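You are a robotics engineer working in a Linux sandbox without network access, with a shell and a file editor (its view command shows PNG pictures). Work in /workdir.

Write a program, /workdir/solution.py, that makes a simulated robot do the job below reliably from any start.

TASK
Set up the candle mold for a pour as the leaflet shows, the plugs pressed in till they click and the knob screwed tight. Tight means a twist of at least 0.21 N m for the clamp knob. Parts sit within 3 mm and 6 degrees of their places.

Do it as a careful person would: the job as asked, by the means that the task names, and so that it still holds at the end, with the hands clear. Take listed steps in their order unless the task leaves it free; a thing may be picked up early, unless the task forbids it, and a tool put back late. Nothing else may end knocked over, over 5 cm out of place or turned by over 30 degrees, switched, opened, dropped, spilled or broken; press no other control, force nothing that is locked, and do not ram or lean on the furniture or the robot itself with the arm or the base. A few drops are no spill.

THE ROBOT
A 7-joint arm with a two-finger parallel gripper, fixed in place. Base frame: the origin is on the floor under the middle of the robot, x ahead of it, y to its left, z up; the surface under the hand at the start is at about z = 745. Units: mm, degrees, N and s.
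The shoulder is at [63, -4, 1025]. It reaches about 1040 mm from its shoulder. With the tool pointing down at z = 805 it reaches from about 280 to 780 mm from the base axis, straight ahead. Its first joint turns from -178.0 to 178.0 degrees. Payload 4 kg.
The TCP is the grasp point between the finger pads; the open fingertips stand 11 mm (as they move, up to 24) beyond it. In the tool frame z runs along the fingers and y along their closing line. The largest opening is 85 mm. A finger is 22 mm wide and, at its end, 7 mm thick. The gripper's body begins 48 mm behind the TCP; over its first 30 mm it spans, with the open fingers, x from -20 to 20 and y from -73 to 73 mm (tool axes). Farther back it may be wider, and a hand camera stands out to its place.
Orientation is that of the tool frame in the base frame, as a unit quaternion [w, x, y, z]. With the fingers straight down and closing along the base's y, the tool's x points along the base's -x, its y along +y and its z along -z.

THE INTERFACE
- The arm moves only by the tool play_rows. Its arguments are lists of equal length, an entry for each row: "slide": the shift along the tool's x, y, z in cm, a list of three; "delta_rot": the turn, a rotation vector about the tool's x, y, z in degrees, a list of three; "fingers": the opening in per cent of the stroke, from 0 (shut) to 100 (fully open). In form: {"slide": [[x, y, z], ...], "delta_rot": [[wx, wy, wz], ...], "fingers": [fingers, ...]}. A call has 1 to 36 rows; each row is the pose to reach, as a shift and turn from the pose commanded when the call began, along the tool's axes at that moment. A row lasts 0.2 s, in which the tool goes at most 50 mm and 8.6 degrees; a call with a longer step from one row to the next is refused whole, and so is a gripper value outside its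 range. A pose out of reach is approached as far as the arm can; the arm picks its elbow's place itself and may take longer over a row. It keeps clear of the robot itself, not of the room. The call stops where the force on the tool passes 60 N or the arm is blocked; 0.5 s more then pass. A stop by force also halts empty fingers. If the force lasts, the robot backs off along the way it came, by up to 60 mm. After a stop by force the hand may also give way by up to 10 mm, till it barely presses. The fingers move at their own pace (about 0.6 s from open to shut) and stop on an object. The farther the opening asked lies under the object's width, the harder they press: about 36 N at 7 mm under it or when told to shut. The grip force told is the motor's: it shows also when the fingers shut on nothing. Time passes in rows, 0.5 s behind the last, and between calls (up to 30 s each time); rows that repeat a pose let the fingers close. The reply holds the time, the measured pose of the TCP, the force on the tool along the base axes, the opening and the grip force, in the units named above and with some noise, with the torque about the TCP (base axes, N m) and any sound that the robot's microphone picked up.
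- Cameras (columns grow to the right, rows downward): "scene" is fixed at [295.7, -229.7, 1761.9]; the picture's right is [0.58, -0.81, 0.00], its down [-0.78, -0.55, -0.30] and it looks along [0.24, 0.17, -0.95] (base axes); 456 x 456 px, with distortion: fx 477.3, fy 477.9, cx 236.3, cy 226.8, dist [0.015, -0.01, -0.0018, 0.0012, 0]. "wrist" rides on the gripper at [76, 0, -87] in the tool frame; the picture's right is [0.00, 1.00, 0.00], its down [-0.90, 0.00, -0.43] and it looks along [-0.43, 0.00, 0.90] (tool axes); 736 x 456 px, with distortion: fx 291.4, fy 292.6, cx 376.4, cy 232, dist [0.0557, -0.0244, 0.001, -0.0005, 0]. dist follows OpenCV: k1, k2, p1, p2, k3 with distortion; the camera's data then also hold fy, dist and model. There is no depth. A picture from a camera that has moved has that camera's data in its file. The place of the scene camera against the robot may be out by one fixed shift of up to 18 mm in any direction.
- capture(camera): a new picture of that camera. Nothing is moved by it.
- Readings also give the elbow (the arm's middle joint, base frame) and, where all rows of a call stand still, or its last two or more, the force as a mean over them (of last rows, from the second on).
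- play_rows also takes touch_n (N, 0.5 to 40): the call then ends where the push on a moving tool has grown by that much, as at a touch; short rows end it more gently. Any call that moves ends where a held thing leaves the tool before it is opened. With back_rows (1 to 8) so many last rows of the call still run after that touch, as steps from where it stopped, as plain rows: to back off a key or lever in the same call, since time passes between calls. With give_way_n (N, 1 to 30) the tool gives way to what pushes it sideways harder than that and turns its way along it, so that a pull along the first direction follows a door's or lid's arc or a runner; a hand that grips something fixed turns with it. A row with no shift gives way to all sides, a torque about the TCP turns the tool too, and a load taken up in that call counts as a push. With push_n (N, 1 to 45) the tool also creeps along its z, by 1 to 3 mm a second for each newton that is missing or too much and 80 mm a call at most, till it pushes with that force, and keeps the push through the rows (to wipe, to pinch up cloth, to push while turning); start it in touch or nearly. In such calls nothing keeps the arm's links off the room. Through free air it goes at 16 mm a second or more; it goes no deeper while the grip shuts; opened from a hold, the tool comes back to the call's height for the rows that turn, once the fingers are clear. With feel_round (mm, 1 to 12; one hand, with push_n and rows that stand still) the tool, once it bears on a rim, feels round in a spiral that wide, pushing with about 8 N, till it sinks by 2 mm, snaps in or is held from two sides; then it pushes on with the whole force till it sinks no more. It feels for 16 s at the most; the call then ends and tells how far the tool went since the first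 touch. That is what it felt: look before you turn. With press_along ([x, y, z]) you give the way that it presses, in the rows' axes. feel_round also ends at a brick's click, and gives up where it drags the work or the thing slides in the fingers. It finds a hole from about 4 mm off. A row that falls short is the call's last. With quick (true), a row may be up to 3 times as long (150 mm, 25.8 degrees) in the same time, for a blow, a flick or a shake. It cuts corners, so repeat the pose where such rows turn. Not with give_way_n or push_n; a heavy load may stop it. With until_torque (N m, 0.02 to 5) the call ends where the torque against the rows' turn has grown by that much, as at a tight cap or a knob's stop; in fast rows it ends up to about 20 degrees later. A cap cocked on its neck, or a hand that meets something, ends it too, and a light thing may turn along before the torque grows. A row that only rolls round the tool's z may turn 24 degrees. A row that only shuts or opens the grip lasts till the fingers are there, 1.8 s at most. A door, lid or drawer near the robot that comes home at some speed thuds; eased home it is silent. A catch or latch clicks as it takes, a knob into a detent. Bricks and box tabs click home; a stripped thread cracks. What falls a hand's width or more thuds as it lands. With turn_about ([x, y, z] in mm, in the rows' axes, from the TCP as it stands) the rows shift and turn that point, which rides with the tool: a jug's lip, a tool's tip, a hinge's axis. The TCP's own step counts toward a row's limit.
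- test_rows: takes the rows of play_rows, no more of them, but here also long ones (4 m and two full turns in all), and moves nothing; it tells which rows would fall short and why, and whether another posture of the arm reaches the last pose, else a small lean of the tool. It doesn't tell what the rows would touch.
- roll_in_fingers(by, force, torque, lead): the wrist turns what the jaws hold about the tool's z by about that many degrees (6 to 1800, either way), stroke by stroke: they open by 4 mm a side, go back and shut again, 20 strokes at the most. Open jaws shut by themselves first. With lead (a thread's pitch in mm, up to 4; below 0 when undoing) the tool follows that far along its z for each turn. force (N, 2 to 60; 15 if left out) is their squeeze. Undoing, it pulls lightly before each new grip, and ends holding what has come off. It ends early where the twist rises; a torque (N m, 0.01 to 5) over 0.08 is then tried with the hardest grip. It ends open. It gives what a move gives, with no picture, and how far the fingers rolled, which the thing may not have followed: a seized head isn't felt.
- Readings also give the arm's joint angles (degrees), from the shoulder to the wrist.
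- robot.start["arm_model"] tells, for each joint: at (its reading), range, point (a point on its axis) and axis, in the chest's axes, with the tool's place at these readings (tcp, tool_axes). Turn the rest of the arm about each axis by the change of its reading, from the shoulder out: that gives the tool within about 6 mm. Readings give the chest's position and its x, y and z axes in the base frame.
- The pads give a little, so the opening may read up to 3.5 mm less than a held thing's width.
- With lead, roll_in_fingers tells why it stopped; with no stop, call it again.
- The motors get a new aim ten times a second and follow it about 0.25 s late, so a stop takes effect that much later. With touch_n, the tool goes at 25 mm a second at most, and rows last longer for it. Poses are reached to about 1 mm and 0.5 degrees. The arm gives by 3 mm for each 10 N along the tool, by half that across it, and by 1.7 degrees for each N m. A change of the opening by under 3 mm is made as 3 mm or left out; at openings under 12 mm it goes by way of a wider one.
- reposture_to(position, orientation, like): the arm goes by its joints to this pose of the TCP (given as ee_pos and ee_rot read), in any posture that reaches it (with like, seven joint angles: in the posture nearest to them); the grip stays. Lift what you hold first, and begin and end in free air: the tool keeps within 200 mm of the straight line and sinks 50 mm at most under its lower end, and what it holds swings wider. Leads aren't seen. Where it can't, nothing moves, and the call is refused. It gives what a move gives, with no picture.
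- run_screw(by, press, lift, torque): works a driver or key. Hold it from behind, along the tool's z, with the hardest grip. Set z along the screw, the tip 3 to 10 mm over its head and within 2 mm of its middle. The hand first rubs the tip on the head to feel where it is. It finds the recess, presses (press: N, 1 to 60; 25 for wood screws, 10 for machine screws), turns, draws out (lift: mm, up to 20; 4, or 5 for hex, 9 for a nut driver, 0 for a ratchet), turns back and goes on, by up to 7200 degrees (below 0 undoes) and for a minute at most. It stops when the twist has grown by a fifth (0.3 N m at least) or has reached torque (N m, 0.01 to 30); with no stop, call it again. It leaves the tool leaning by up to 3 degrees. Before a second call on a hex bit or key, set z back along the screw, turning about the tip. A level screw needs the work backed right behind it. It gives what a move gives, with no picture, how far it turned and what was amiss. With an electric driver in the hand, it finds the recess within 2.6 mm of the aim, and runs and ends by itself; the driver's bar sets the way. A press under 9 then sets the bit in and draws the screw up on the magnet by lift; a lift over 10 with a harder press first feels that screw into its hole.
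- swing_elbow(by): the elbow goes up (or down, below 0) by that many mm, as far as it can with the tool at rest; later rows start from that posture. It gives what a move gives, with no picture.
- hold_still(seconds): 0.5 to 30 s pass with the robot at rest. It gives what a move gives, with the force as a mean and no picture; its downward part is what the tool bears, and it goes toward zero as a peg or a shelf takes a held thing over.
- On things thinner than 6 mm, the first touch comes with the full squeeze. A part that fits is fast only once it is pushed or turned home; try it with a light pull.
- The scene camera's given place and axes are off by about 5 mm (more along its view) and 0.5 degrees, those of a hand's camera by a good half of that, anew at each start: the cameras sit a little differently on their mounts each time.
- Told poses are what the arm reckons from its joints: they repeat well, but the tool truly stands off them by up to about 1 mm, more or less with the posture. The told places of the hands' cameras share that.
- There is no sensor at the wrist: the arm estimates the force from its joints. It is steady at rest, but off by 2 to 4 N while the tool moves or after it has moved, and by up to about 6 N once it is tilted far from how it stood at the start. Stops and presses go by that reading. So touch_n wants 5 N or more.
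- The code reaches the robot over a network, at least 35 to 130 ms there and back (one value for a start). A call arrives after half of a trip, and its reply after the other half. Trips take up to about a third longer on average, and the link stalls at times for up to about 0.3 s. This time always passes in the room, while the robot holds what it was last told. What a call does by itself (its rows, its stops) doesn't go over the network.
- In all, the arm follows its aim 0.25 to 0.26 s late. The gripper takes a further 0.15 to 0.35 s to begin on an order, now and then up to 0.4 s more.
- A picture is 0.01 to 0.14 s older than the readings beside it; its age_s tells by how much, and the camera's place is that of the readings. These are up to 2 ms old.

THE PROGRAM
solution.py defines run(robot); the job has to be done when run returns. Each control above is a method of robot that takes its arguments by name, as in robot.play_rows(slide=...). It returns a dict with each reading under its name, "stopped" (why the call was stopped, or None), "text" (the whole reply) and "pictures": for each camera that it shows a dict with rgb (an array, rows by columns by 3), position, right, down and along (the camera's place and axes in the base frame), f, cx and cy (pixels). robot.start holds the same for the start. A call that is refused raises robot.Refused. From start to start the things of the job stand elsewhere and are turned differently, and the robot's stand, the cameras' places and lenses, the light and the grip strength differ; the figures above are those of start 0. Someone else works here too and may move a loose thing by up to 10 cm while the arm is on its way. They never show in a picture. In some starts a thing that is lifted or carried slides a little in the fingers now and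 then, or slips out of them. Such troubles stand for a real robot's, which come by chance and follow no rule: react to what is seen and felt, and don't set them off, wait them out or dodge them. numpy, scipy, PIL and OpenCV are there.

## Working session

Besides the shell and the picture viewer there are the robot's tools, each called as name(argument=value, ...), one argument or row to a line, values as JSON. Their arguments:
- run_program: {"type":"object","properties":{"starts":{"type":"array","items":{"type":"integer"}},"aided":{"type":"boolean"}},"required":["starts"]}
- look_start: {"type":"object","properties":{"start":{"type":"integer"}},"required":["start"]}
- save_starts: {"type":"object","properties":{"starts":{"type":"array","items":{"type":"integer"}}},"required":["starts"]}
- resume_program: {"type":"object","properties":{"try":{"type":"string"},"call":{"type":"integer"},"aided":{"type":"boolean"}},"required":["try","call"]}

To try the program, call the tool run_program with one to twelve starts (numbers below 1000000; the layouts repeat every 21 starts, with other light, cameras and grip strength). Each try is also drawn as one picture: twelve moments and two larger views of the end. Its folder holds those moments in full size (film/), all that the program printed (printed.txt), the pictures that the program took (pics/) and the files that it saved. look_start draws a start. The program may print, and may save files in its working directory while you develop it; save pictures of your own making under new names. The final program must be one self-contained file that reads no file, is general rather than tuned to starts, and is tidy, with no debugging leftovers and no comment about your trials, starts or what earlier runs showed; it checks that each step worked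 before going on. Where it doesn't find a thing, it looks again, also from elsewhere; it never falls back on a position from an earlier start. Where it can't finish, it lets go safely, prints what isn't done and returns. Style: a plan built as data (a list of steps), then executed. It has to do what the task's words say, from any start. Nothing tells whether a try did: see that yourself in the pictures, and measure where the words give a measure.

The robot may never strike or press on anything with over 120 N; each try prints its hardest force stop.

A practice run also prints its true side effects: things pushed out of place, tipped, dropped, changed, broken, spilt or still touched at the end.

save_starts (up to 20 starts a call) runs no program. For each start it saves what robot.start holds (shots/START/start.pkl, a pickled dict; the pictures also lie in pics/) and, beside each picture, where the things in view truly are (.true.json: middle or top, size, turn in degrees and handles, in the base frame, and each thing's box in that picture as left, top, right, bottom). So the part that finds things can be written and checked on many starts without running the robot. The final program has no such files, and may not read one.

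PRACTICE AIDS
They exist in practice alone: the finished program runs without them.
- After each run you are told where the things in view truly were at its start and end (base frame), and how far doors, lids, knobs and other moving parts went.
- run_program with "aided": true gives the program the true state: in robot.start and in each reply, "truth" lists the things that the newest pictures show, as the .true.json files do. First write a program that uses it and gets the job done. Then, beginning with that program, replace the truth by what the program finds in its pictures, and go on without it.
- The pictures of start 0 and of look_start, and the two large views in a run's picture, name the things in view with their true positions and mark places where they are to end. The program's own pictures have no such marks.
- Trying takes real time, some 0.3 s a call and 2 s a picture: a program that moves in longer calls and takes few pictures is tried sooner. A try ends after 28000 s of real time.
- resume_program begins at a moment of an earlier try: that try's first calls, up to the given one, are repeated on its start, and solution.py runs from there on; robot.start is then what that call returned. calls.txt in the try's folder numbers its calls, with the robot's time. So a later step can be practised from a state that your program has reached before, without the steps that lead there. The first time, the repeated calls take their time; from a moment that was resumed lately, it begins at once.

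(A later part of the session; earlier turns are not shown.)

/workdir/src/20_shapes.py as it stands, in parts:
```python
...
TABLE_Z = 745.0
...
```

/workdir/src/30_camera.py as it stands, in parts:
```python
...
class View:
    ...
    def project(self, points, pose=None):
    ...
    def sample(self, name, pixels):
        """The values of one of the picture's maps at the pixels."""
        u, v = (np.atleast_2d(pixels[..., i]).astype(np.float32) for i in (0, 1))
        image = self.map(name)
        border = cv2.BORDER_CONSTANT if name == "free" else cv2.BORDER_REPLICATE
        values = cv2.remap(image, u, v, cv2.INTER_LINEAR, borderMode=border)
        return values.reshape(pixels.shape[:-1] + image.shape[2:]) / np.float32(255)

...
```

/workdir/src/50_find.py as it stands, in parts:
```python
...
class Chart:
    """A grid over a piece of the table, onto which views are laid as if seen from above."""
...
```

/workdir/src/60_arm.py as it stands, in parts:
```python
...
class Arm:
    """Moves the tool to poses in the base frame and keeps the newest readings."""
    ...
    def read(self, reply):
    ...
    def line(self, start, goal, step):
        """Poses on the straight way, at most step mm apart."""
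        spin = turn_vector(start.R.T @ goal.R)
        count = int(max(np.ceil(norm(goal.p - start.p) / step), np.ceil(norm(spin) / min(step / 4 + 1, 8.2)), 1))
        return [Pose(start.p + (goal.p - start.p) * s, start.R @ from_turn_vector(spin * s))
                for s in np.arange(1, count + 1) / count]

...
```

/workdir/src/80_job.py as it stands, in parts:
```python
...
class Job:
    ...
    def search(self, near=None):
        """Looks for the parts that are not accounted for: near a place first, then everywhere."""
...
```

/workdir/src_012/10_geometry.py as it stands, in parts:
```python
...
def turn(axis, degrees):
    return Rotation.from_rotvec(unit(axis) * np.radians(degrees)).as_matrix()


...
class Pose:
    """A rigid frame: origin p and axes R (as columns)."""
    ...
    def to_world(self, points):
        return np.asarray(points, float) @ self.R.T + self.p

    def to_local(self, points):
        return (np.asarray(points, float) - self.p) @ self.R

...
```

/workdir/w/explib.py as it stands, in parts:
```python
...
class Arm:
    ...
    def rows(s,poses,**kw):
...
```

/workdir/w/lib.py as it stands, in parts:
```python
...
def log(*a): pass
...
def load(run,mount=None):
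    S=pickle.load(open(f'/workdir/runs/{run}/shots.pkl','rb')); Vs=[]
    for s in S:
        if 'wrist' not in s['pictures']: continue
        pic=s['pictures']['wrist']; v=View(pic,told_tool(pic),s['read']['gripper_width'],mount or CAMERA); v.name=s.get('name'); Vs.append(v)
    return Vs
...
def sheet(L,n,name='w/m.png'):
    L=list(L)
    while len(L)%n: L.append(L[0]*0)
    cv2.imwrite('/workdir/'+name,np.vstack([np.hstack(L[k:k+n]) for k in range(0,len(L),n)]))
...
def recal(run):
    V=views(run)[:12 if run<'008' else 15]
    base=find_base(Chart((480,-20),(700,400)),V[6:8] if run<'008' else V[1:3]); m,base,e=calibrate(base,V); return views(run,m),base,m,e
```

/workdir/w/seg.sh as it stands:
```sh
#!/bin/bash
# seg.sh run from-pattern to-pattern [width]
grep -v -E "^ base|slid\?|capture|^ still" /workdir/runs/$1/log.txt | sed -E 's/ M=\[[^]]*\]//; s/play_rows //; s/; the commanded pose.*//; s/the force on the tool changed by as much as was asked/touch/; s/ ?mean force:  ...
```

View /workdir/runs/016_start51/film.png

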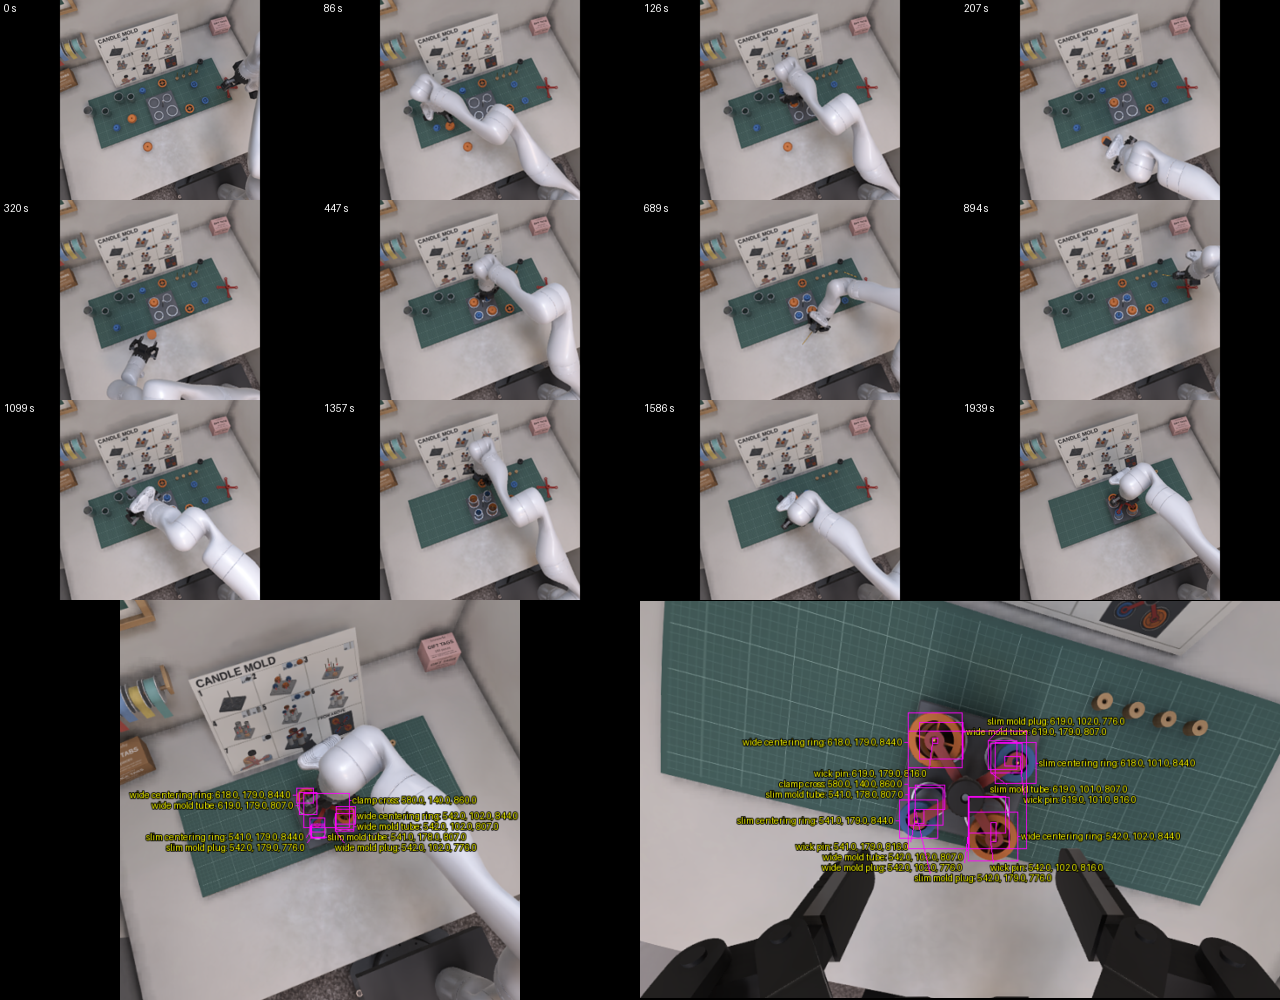

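```bash
cd /workdir && cat > w/c1.py <<'EOF'
exec(open('/workdir/w/lib.py').read())
import re
def joints_of(arm,angles):
    moved=Pose(np.zeros(3)); out=[]
    for (point,axis,at),angle in zip(arm.chain,angles):
        out.append(moved.to_world(point)); R=turn(axis,angle-at); moved=moved*Pose(point-R@point,R)
    return np.array(out),(moved*arm.chain_end)
for run in sys.argv[1:]:
    n=int(run.split('start')[1])%21
    class R0: start=pickle.load(open(f'/workdir/shots/{n}/start.pkl','rb'))
    arm=Arm(R0); rows=[]
    for l in open(f'/workdir/runs/{run}/log.txt'):
        m=re.search(r'#(\d+) .* p=(\[[^]]*\]).*J=(\[[^]]*\])',l)
        if not m: continue
        P,t=joints_of(arm,eval(m[3])); t0=np.array(eval(m[2])); P=P+(t0-t.p)*0; rows.append((m[1],P[3].round(),P[5].round(),(t.p-t0).round(),'leant' in l or 'blocked' in l,re.findall(r'the (\w+) leant[^|]*?(\d+) N',l)))
    print(run,arm.shoulder)
    for r in rows:
        if r[4]: print(*r)
    print('min wrist y free:'); 
    for r in sorted([r for r in rows if not r[4]],key=lambda r:r[2][1])[:60:12]: print(*r)
    print('min elbow y free:'); 
    for r in sorted([r for r in rows if not r[4]],key=lambda r:r[1][1])[:3]: print(*r)
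EOF
python w/c1.py 016_start51 016_start50; grep -l -E "leant|blocked" runs/0*/log.txt
```

```text
016_start51 [  60.2    0.2 1024.9]
310 [ 329. -298. 1151.] [ 605. -403. 1044.] [ 2. -1.  1.] True [('forearm', '30')]
311 [ 328. -296. 1158.] [ 604. -400. 1051.] [-4.  4. -1.] True [('forearm', '30')]
312 [ 333. -302. 1130.] [ 605. -400. 1005.] [5. 4. 5.] True [('forearm', '14')]
314 [ 333. -302. 1130.] [ 605. -400. 1005.] [5. 4. 3.] True [('forearm', '15')]
315 [ 333. -302. 1130.] [ 605. -403. 1009.] [-1.  2.  5.] True [('forearm', '64')]
316 [ 347. -284. 1143.] [ 601. -411. 1007.] [-0. -7.  2.] True [('forearm', '18')]
317 [ 345. -283. 1150.] [ 600. -408. 1014.] [-6. -2. -6.] True [('forearm', '18')]
318 [ 345. -283. 1150.] [ 601. -411. 1019.] [-4. -7. -4.] True [('forearm', '39')]
319 [ 271.  -91. 1377.] [ 523. -243. 1266.] [-2. -2.  4.] True [('forearm', '28')]
530 [ 284. -318. 1185.] [ 519. -411.  999.] [-2. -3. -1.] True [('forearm', '40')]
531 [ 284. -318. 1185.] [ 519. -411.  999.] [-1. -2. -2.] True [('forearm', '47')]
532 [ 269.  -82. 1381.] [ 503. -257. 1264.] [-5. -0.  0.] True [('forearm', '16')]
540 [ 303. -250. 1261.] [ 521. -410. 1101.] [-2. -7. -2.] True [('forearm', '35')]
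541 [ 304. -243. 1267.] [ 527. -393. 1103.] [-2.  6. -3.] True [('forearm', '65')]
550 [ 313. -234. 1267.] [ 530. -394. 1106.] [ 2. -5.  0.] True [('forearm', '21')]
597 [ 268. -297. 1238.] [ 531. -401. 1100.] [6. 0. 7.] True [('forearm', '23')]
598 [ 268. -297. 1238.] [ 531. -401. 1100.] [2. 2. 1.] True [('forearm', '26')]
599 [ 292. -265. 1255.] [ 522. -409. 1097.] [-6. -7. -3.] True [('forearm', '8')]
608 [ 307. -246. 1261.] [ 536. -405. 1116.] [ 5. -1.  7.] True [('forearm', '28')]
609 [ 307. -246. 1261.] [ 536. -405. 1116.] [ 1. -2. -1.] True [('forearm', '29')]
610 [ 272. -128. 1365.] [ 516. -298. 1263.] [4. 7. 0.] True [('forearm', '5')]
min wrist y free:
410 [ 270. -277. 1261.] [ 454. -406. 1041.] [ 0. -8.  5.] False []
1016 [ 365. -228. 1204.] [ 625. -393. 1266.] [-0. -3. -3.] False []
934 [ 332. -190. 1284.] [ 592. -357. 1229.] [-2.  0. -4.] False []
820 [ 412. -209. 1120.] [ 649. -315.  941.] [-3. -1. -8.] False []
616 [ 353. -155. 1283.] [ 628. -308. 1267.] [-4. -1.  5.] False []
min elbow y free:
515 [ 221. -329. 1232.] [ 452. -399. 1031.] [-1.  4. -4.] False []
867 [ 315. -327. 1095.] [ 584. -315.  933.] [ 0. -1.  0.] False []
863 [ 319. -320. 1110.] [ 582. -278.  943.] [-2.  0.  6.] False []
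016_start50 [  59.9    0.1 1024.7]
721 [ 298. -317. 1166.] [ 582. -345. 1033.] [2. 4. 5.] True [('forearm', '17')]
723 [ 302. -322. 1145.] [ 579. -347.  998.] [-1.  3. -2.] True [('forearm', '19')]
724 [ 302. -322. 1145.] [ 579. -347.  998.] [-1.  3. -2.] True [('forearm', '14')]
725 [ 302. -322. 1145.] [ 581. -352. 1001.] [ 1. -2. -2.] True [('forearm', '23')]
726 [ 302. -322. 1145.] [ 581. -352. 1001.] [-0.  1. -1.] True [('forearm', '36')]
727 [ 353. -253. 1191.] [ 584. -351. 1002.] [ 1.  1. -1.] True [('forearm', '11')]
785 [ 354. -220. 1230.] [ 621. -351. 1127.] [ 1.  1. -1.] True [('forearm', '122')]
786 [ 354. -220. 1230.] [ 624. -349. 1133.] [2. 6. 5.] True [('forearm', '49')]
787 [ 351. -218. 1236.] [ 621. -351. 1144.] [-1.  4.  0.] True [('forearm', '28')]
788 [ 351. -218. 1236.] [ 624. -351. 1155.] [1. 3. 2.] True [('forearm', '64')]
789 [ 286. -102. 1365.] [ 558. -221. 1263.] [ 1. -2.  1.] True [('forearm', '20')]
min wrist y free:
572 [ 346. -275. 1164.] [ 559. -342.  942.] [-3.  2. -2.] False []
669 [ 404. -159. 1208.] [ 585. -310. 1000.] [-4. -1. -3.] False []
565 [ 340. -226. 1243.] [ 533. -279. 1000.] [-2. -6. -3.] False []
540 [ 339. -161. 1295.] [ 490. -243. 1031.] [ 2. -5.  1.] False []
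561 [ 360. -152. 1278.] [ 499. -213. 1003.] [-2. -0.  1.] False []
min elbow y free:
623 [ 342. -302. 1102.] [ 606. -311.  931.] [ 2.  1. -3.] False []
619 [ 339. -299. 1124.] [ 596. -277.  943.] [ 0. -2.  0.] False []
621 [ 347. -297. 1102.] [ 597. -271.  912.] [-2.  3. -4.] False []
runs/010_start12/log.txt
runs/016_start50/log.txt
runs/016_start51/log.txt
```

```bash
cd /workdir && python - <<'EOF'
import cv2,numpy as np
L=[cv2.resize(cv2.imread(f'shots/{i}/pics/000_scene.png'),(380,380),interpolation=cv2.INTER_AREA) for i in range(20)]
for i,im in enumerate(L): cv2.putText(im,str(i),(5,25),0,0.9,(0,0,255),2)
cv2.imwrite('w/m.png',np.vstack([np.hstack(L[k:k+5]) for k in range(0,20,5)]))
EOF
```

```text
(no output)
```

View /workdir/w/m.png

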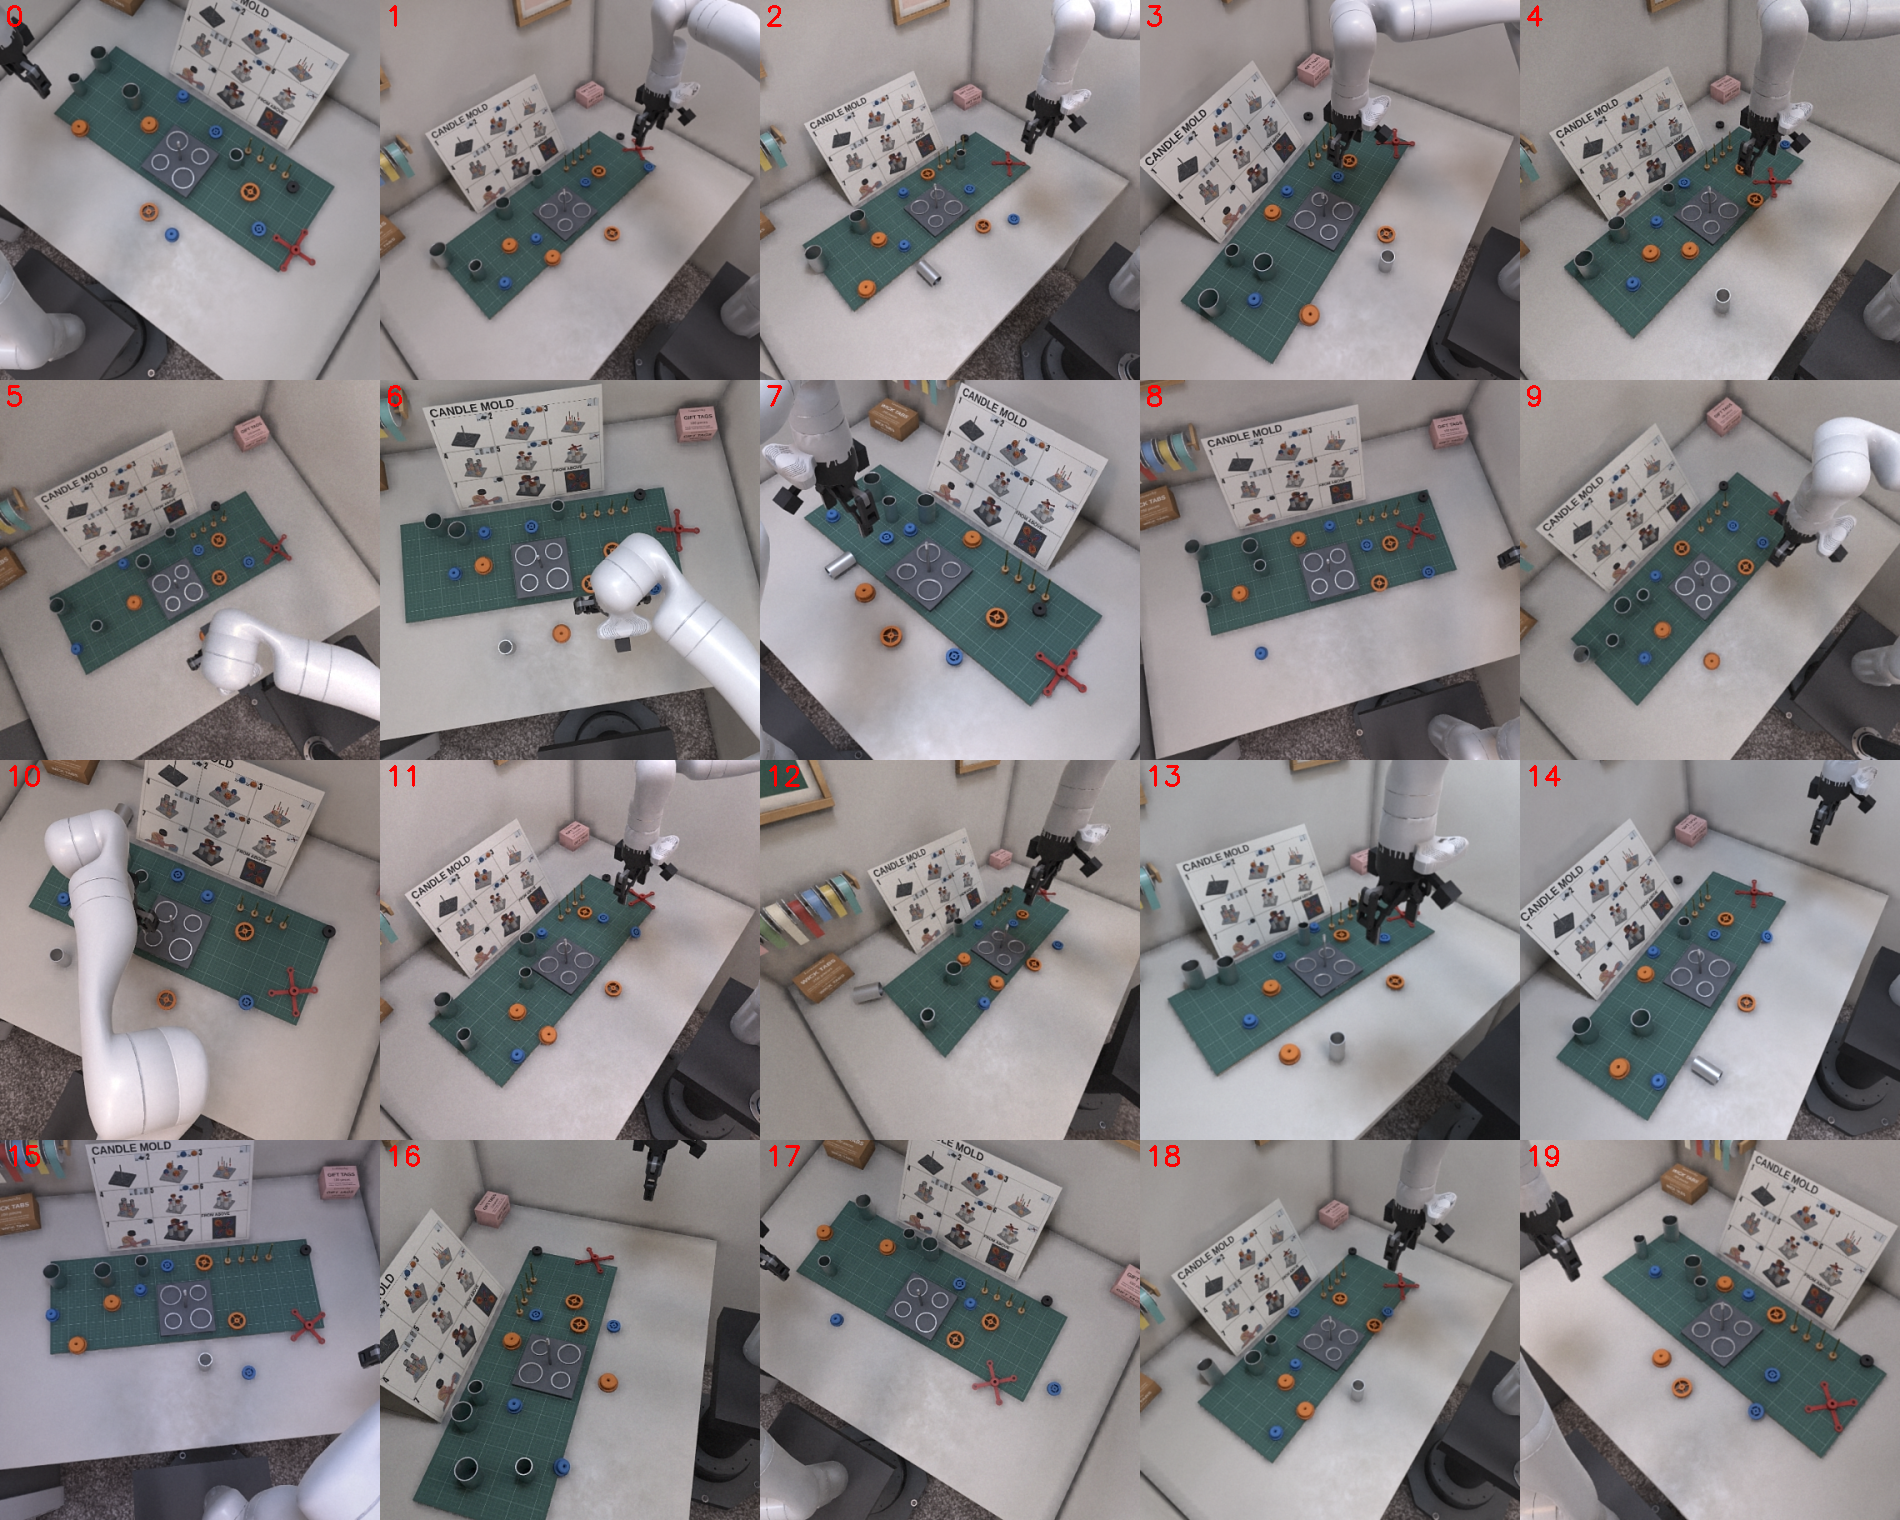

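```bash
cd /workdir && w/seg.sh 016_start50 "STEP step 18" "#792 " 170 | head -16; grep -E "leant|blocked" runs/010_start12/log.txt | cut -c1-330 | head -3; cat > w/c2.py <<'EOF'
exec(open('/workdir/w/lib.py').read())
L=[]
for run in sys.argv[1:]:
    V,base=recal(run)[:2]; V=V[:15]; ch=Chart((200,-800),(1250,1000),cell=3.0); tot=0; seen=1e-3
    for v in V:
        px=v.project(np.dstack([ch.grid,np.full(ch.grid.shape[:2],TABLE_Z)])); f=v.sample('free',px)*(v.pose.to_local(np.dstack([ch.grid,np.full(ch.grid.shape[:2],TABLE_Z)]))[...,2]>50)
        tot=tot+v.sample('rgb',px)*f[...,None]; seen=seen+f
    im=np.ascontiguousarray(np.clip(tot/seen[...,None]*1.2,0,255).astype(np.uint8)[::-1,::-1,::-1])
    for dy in (-600,600): 
        c=int((1000-base.p[1]-dy)/3); cv2.line(im,(c,0),(c,25),(0,0,255),1)
    cv2.putText(im,f'{run} {base.p.round()}',(5,340),0,0.5,(0,0,255),1); L.append(im)
sheet(L,3)
EOF
python w/c2.py 013_start31 013_start33 013_start35 013_start46 013_start47 013_start50 013_start51 013_start53 012_start23
```

```text
STEP step 18 (knob) calls 784 time 1377.3
STAGE ('lay',45,112)
take knob [ 736.93 -163.76 763.37] pitch 45 cost 65.2
 #785 19 p=[710.5,-170.7,893.7] F=[-1.3,-2.9,0.4] w=45.1 J=[-36,61,-11,49,-32,76,-6] the forearm leant on something,up to 122 N | stopped in row 14: the arm was blocked
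TROUBLE stopped in row 14: the arm was blocked
STEP step 18 (knob) calls 785 time 1381.0
 #786 3 p=[703.3,-164.0,899.0] F=[-1.0,-2.4,-1.7] w=45.1 J=[-36,61,-12,48,-32,79,-6] the forearm leant on something,up to 49 N | stopped in row 3: the arm was blocked (fo
 #787 10 p=[701.2,-167.1,911.5] F=[-1.6,-2.6,0.1] w=85.1 J=[-36,60,-11,48,-32,80,-7] the forearm leant on something,up to 28 N | stopped in row 3: the arm was blocked
TROUBLE stopped in row 3: the arm was blocked
STEP step 18 (knob) calls 787 time 1383.6
 #788 3 p=[695.6,-160.6,921.7] F=[-0.9,-2.1,-1.3] w=85.1 J=[-36,60,-12,46,-31,83,-8] the forearm leant on something,up to 64 N | stopped in row 3: the arm was blocked (fo
 #789 10 p=[616.4,-243.1,959.1] F=[-1.4,-1.4,0.7] w=85.1 J=[-23,36,2,73,-2,59,1] the forearm leant on something,up to 20 N
 #791 8 p=[615.9,-86.1,959.1] F=[-2.0,-2.2,0.9] w=85.1 J=[-10,30,-2,84,1,54,-1]
 #793 6 p=[735.7,-87.0,959.0] F=[-1.4,-1.8,1.3] w=85.1 J=[-8,47,-1,52,1,69,0]
 #795 8 p=[735.1,-244.6,957.5] F=[-2.2,-0.4,0.1] w=85.1 J=[-20,54,1,38,-1,76,0]
rescan 1 17
  #371 play_rows 3  t=771.9 p=[696.8, 39.9, 802.0] F=[0.3, 0.3, -13.2] M=[-0.06, -0.22, 0.09] w=40.0 g=33.7 J=[-2, 70, 0, 33, -11, 90, -47] stops so far: 1 | stopped in row 3: the arm was blocked; the commanded pose is now the measured one
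```

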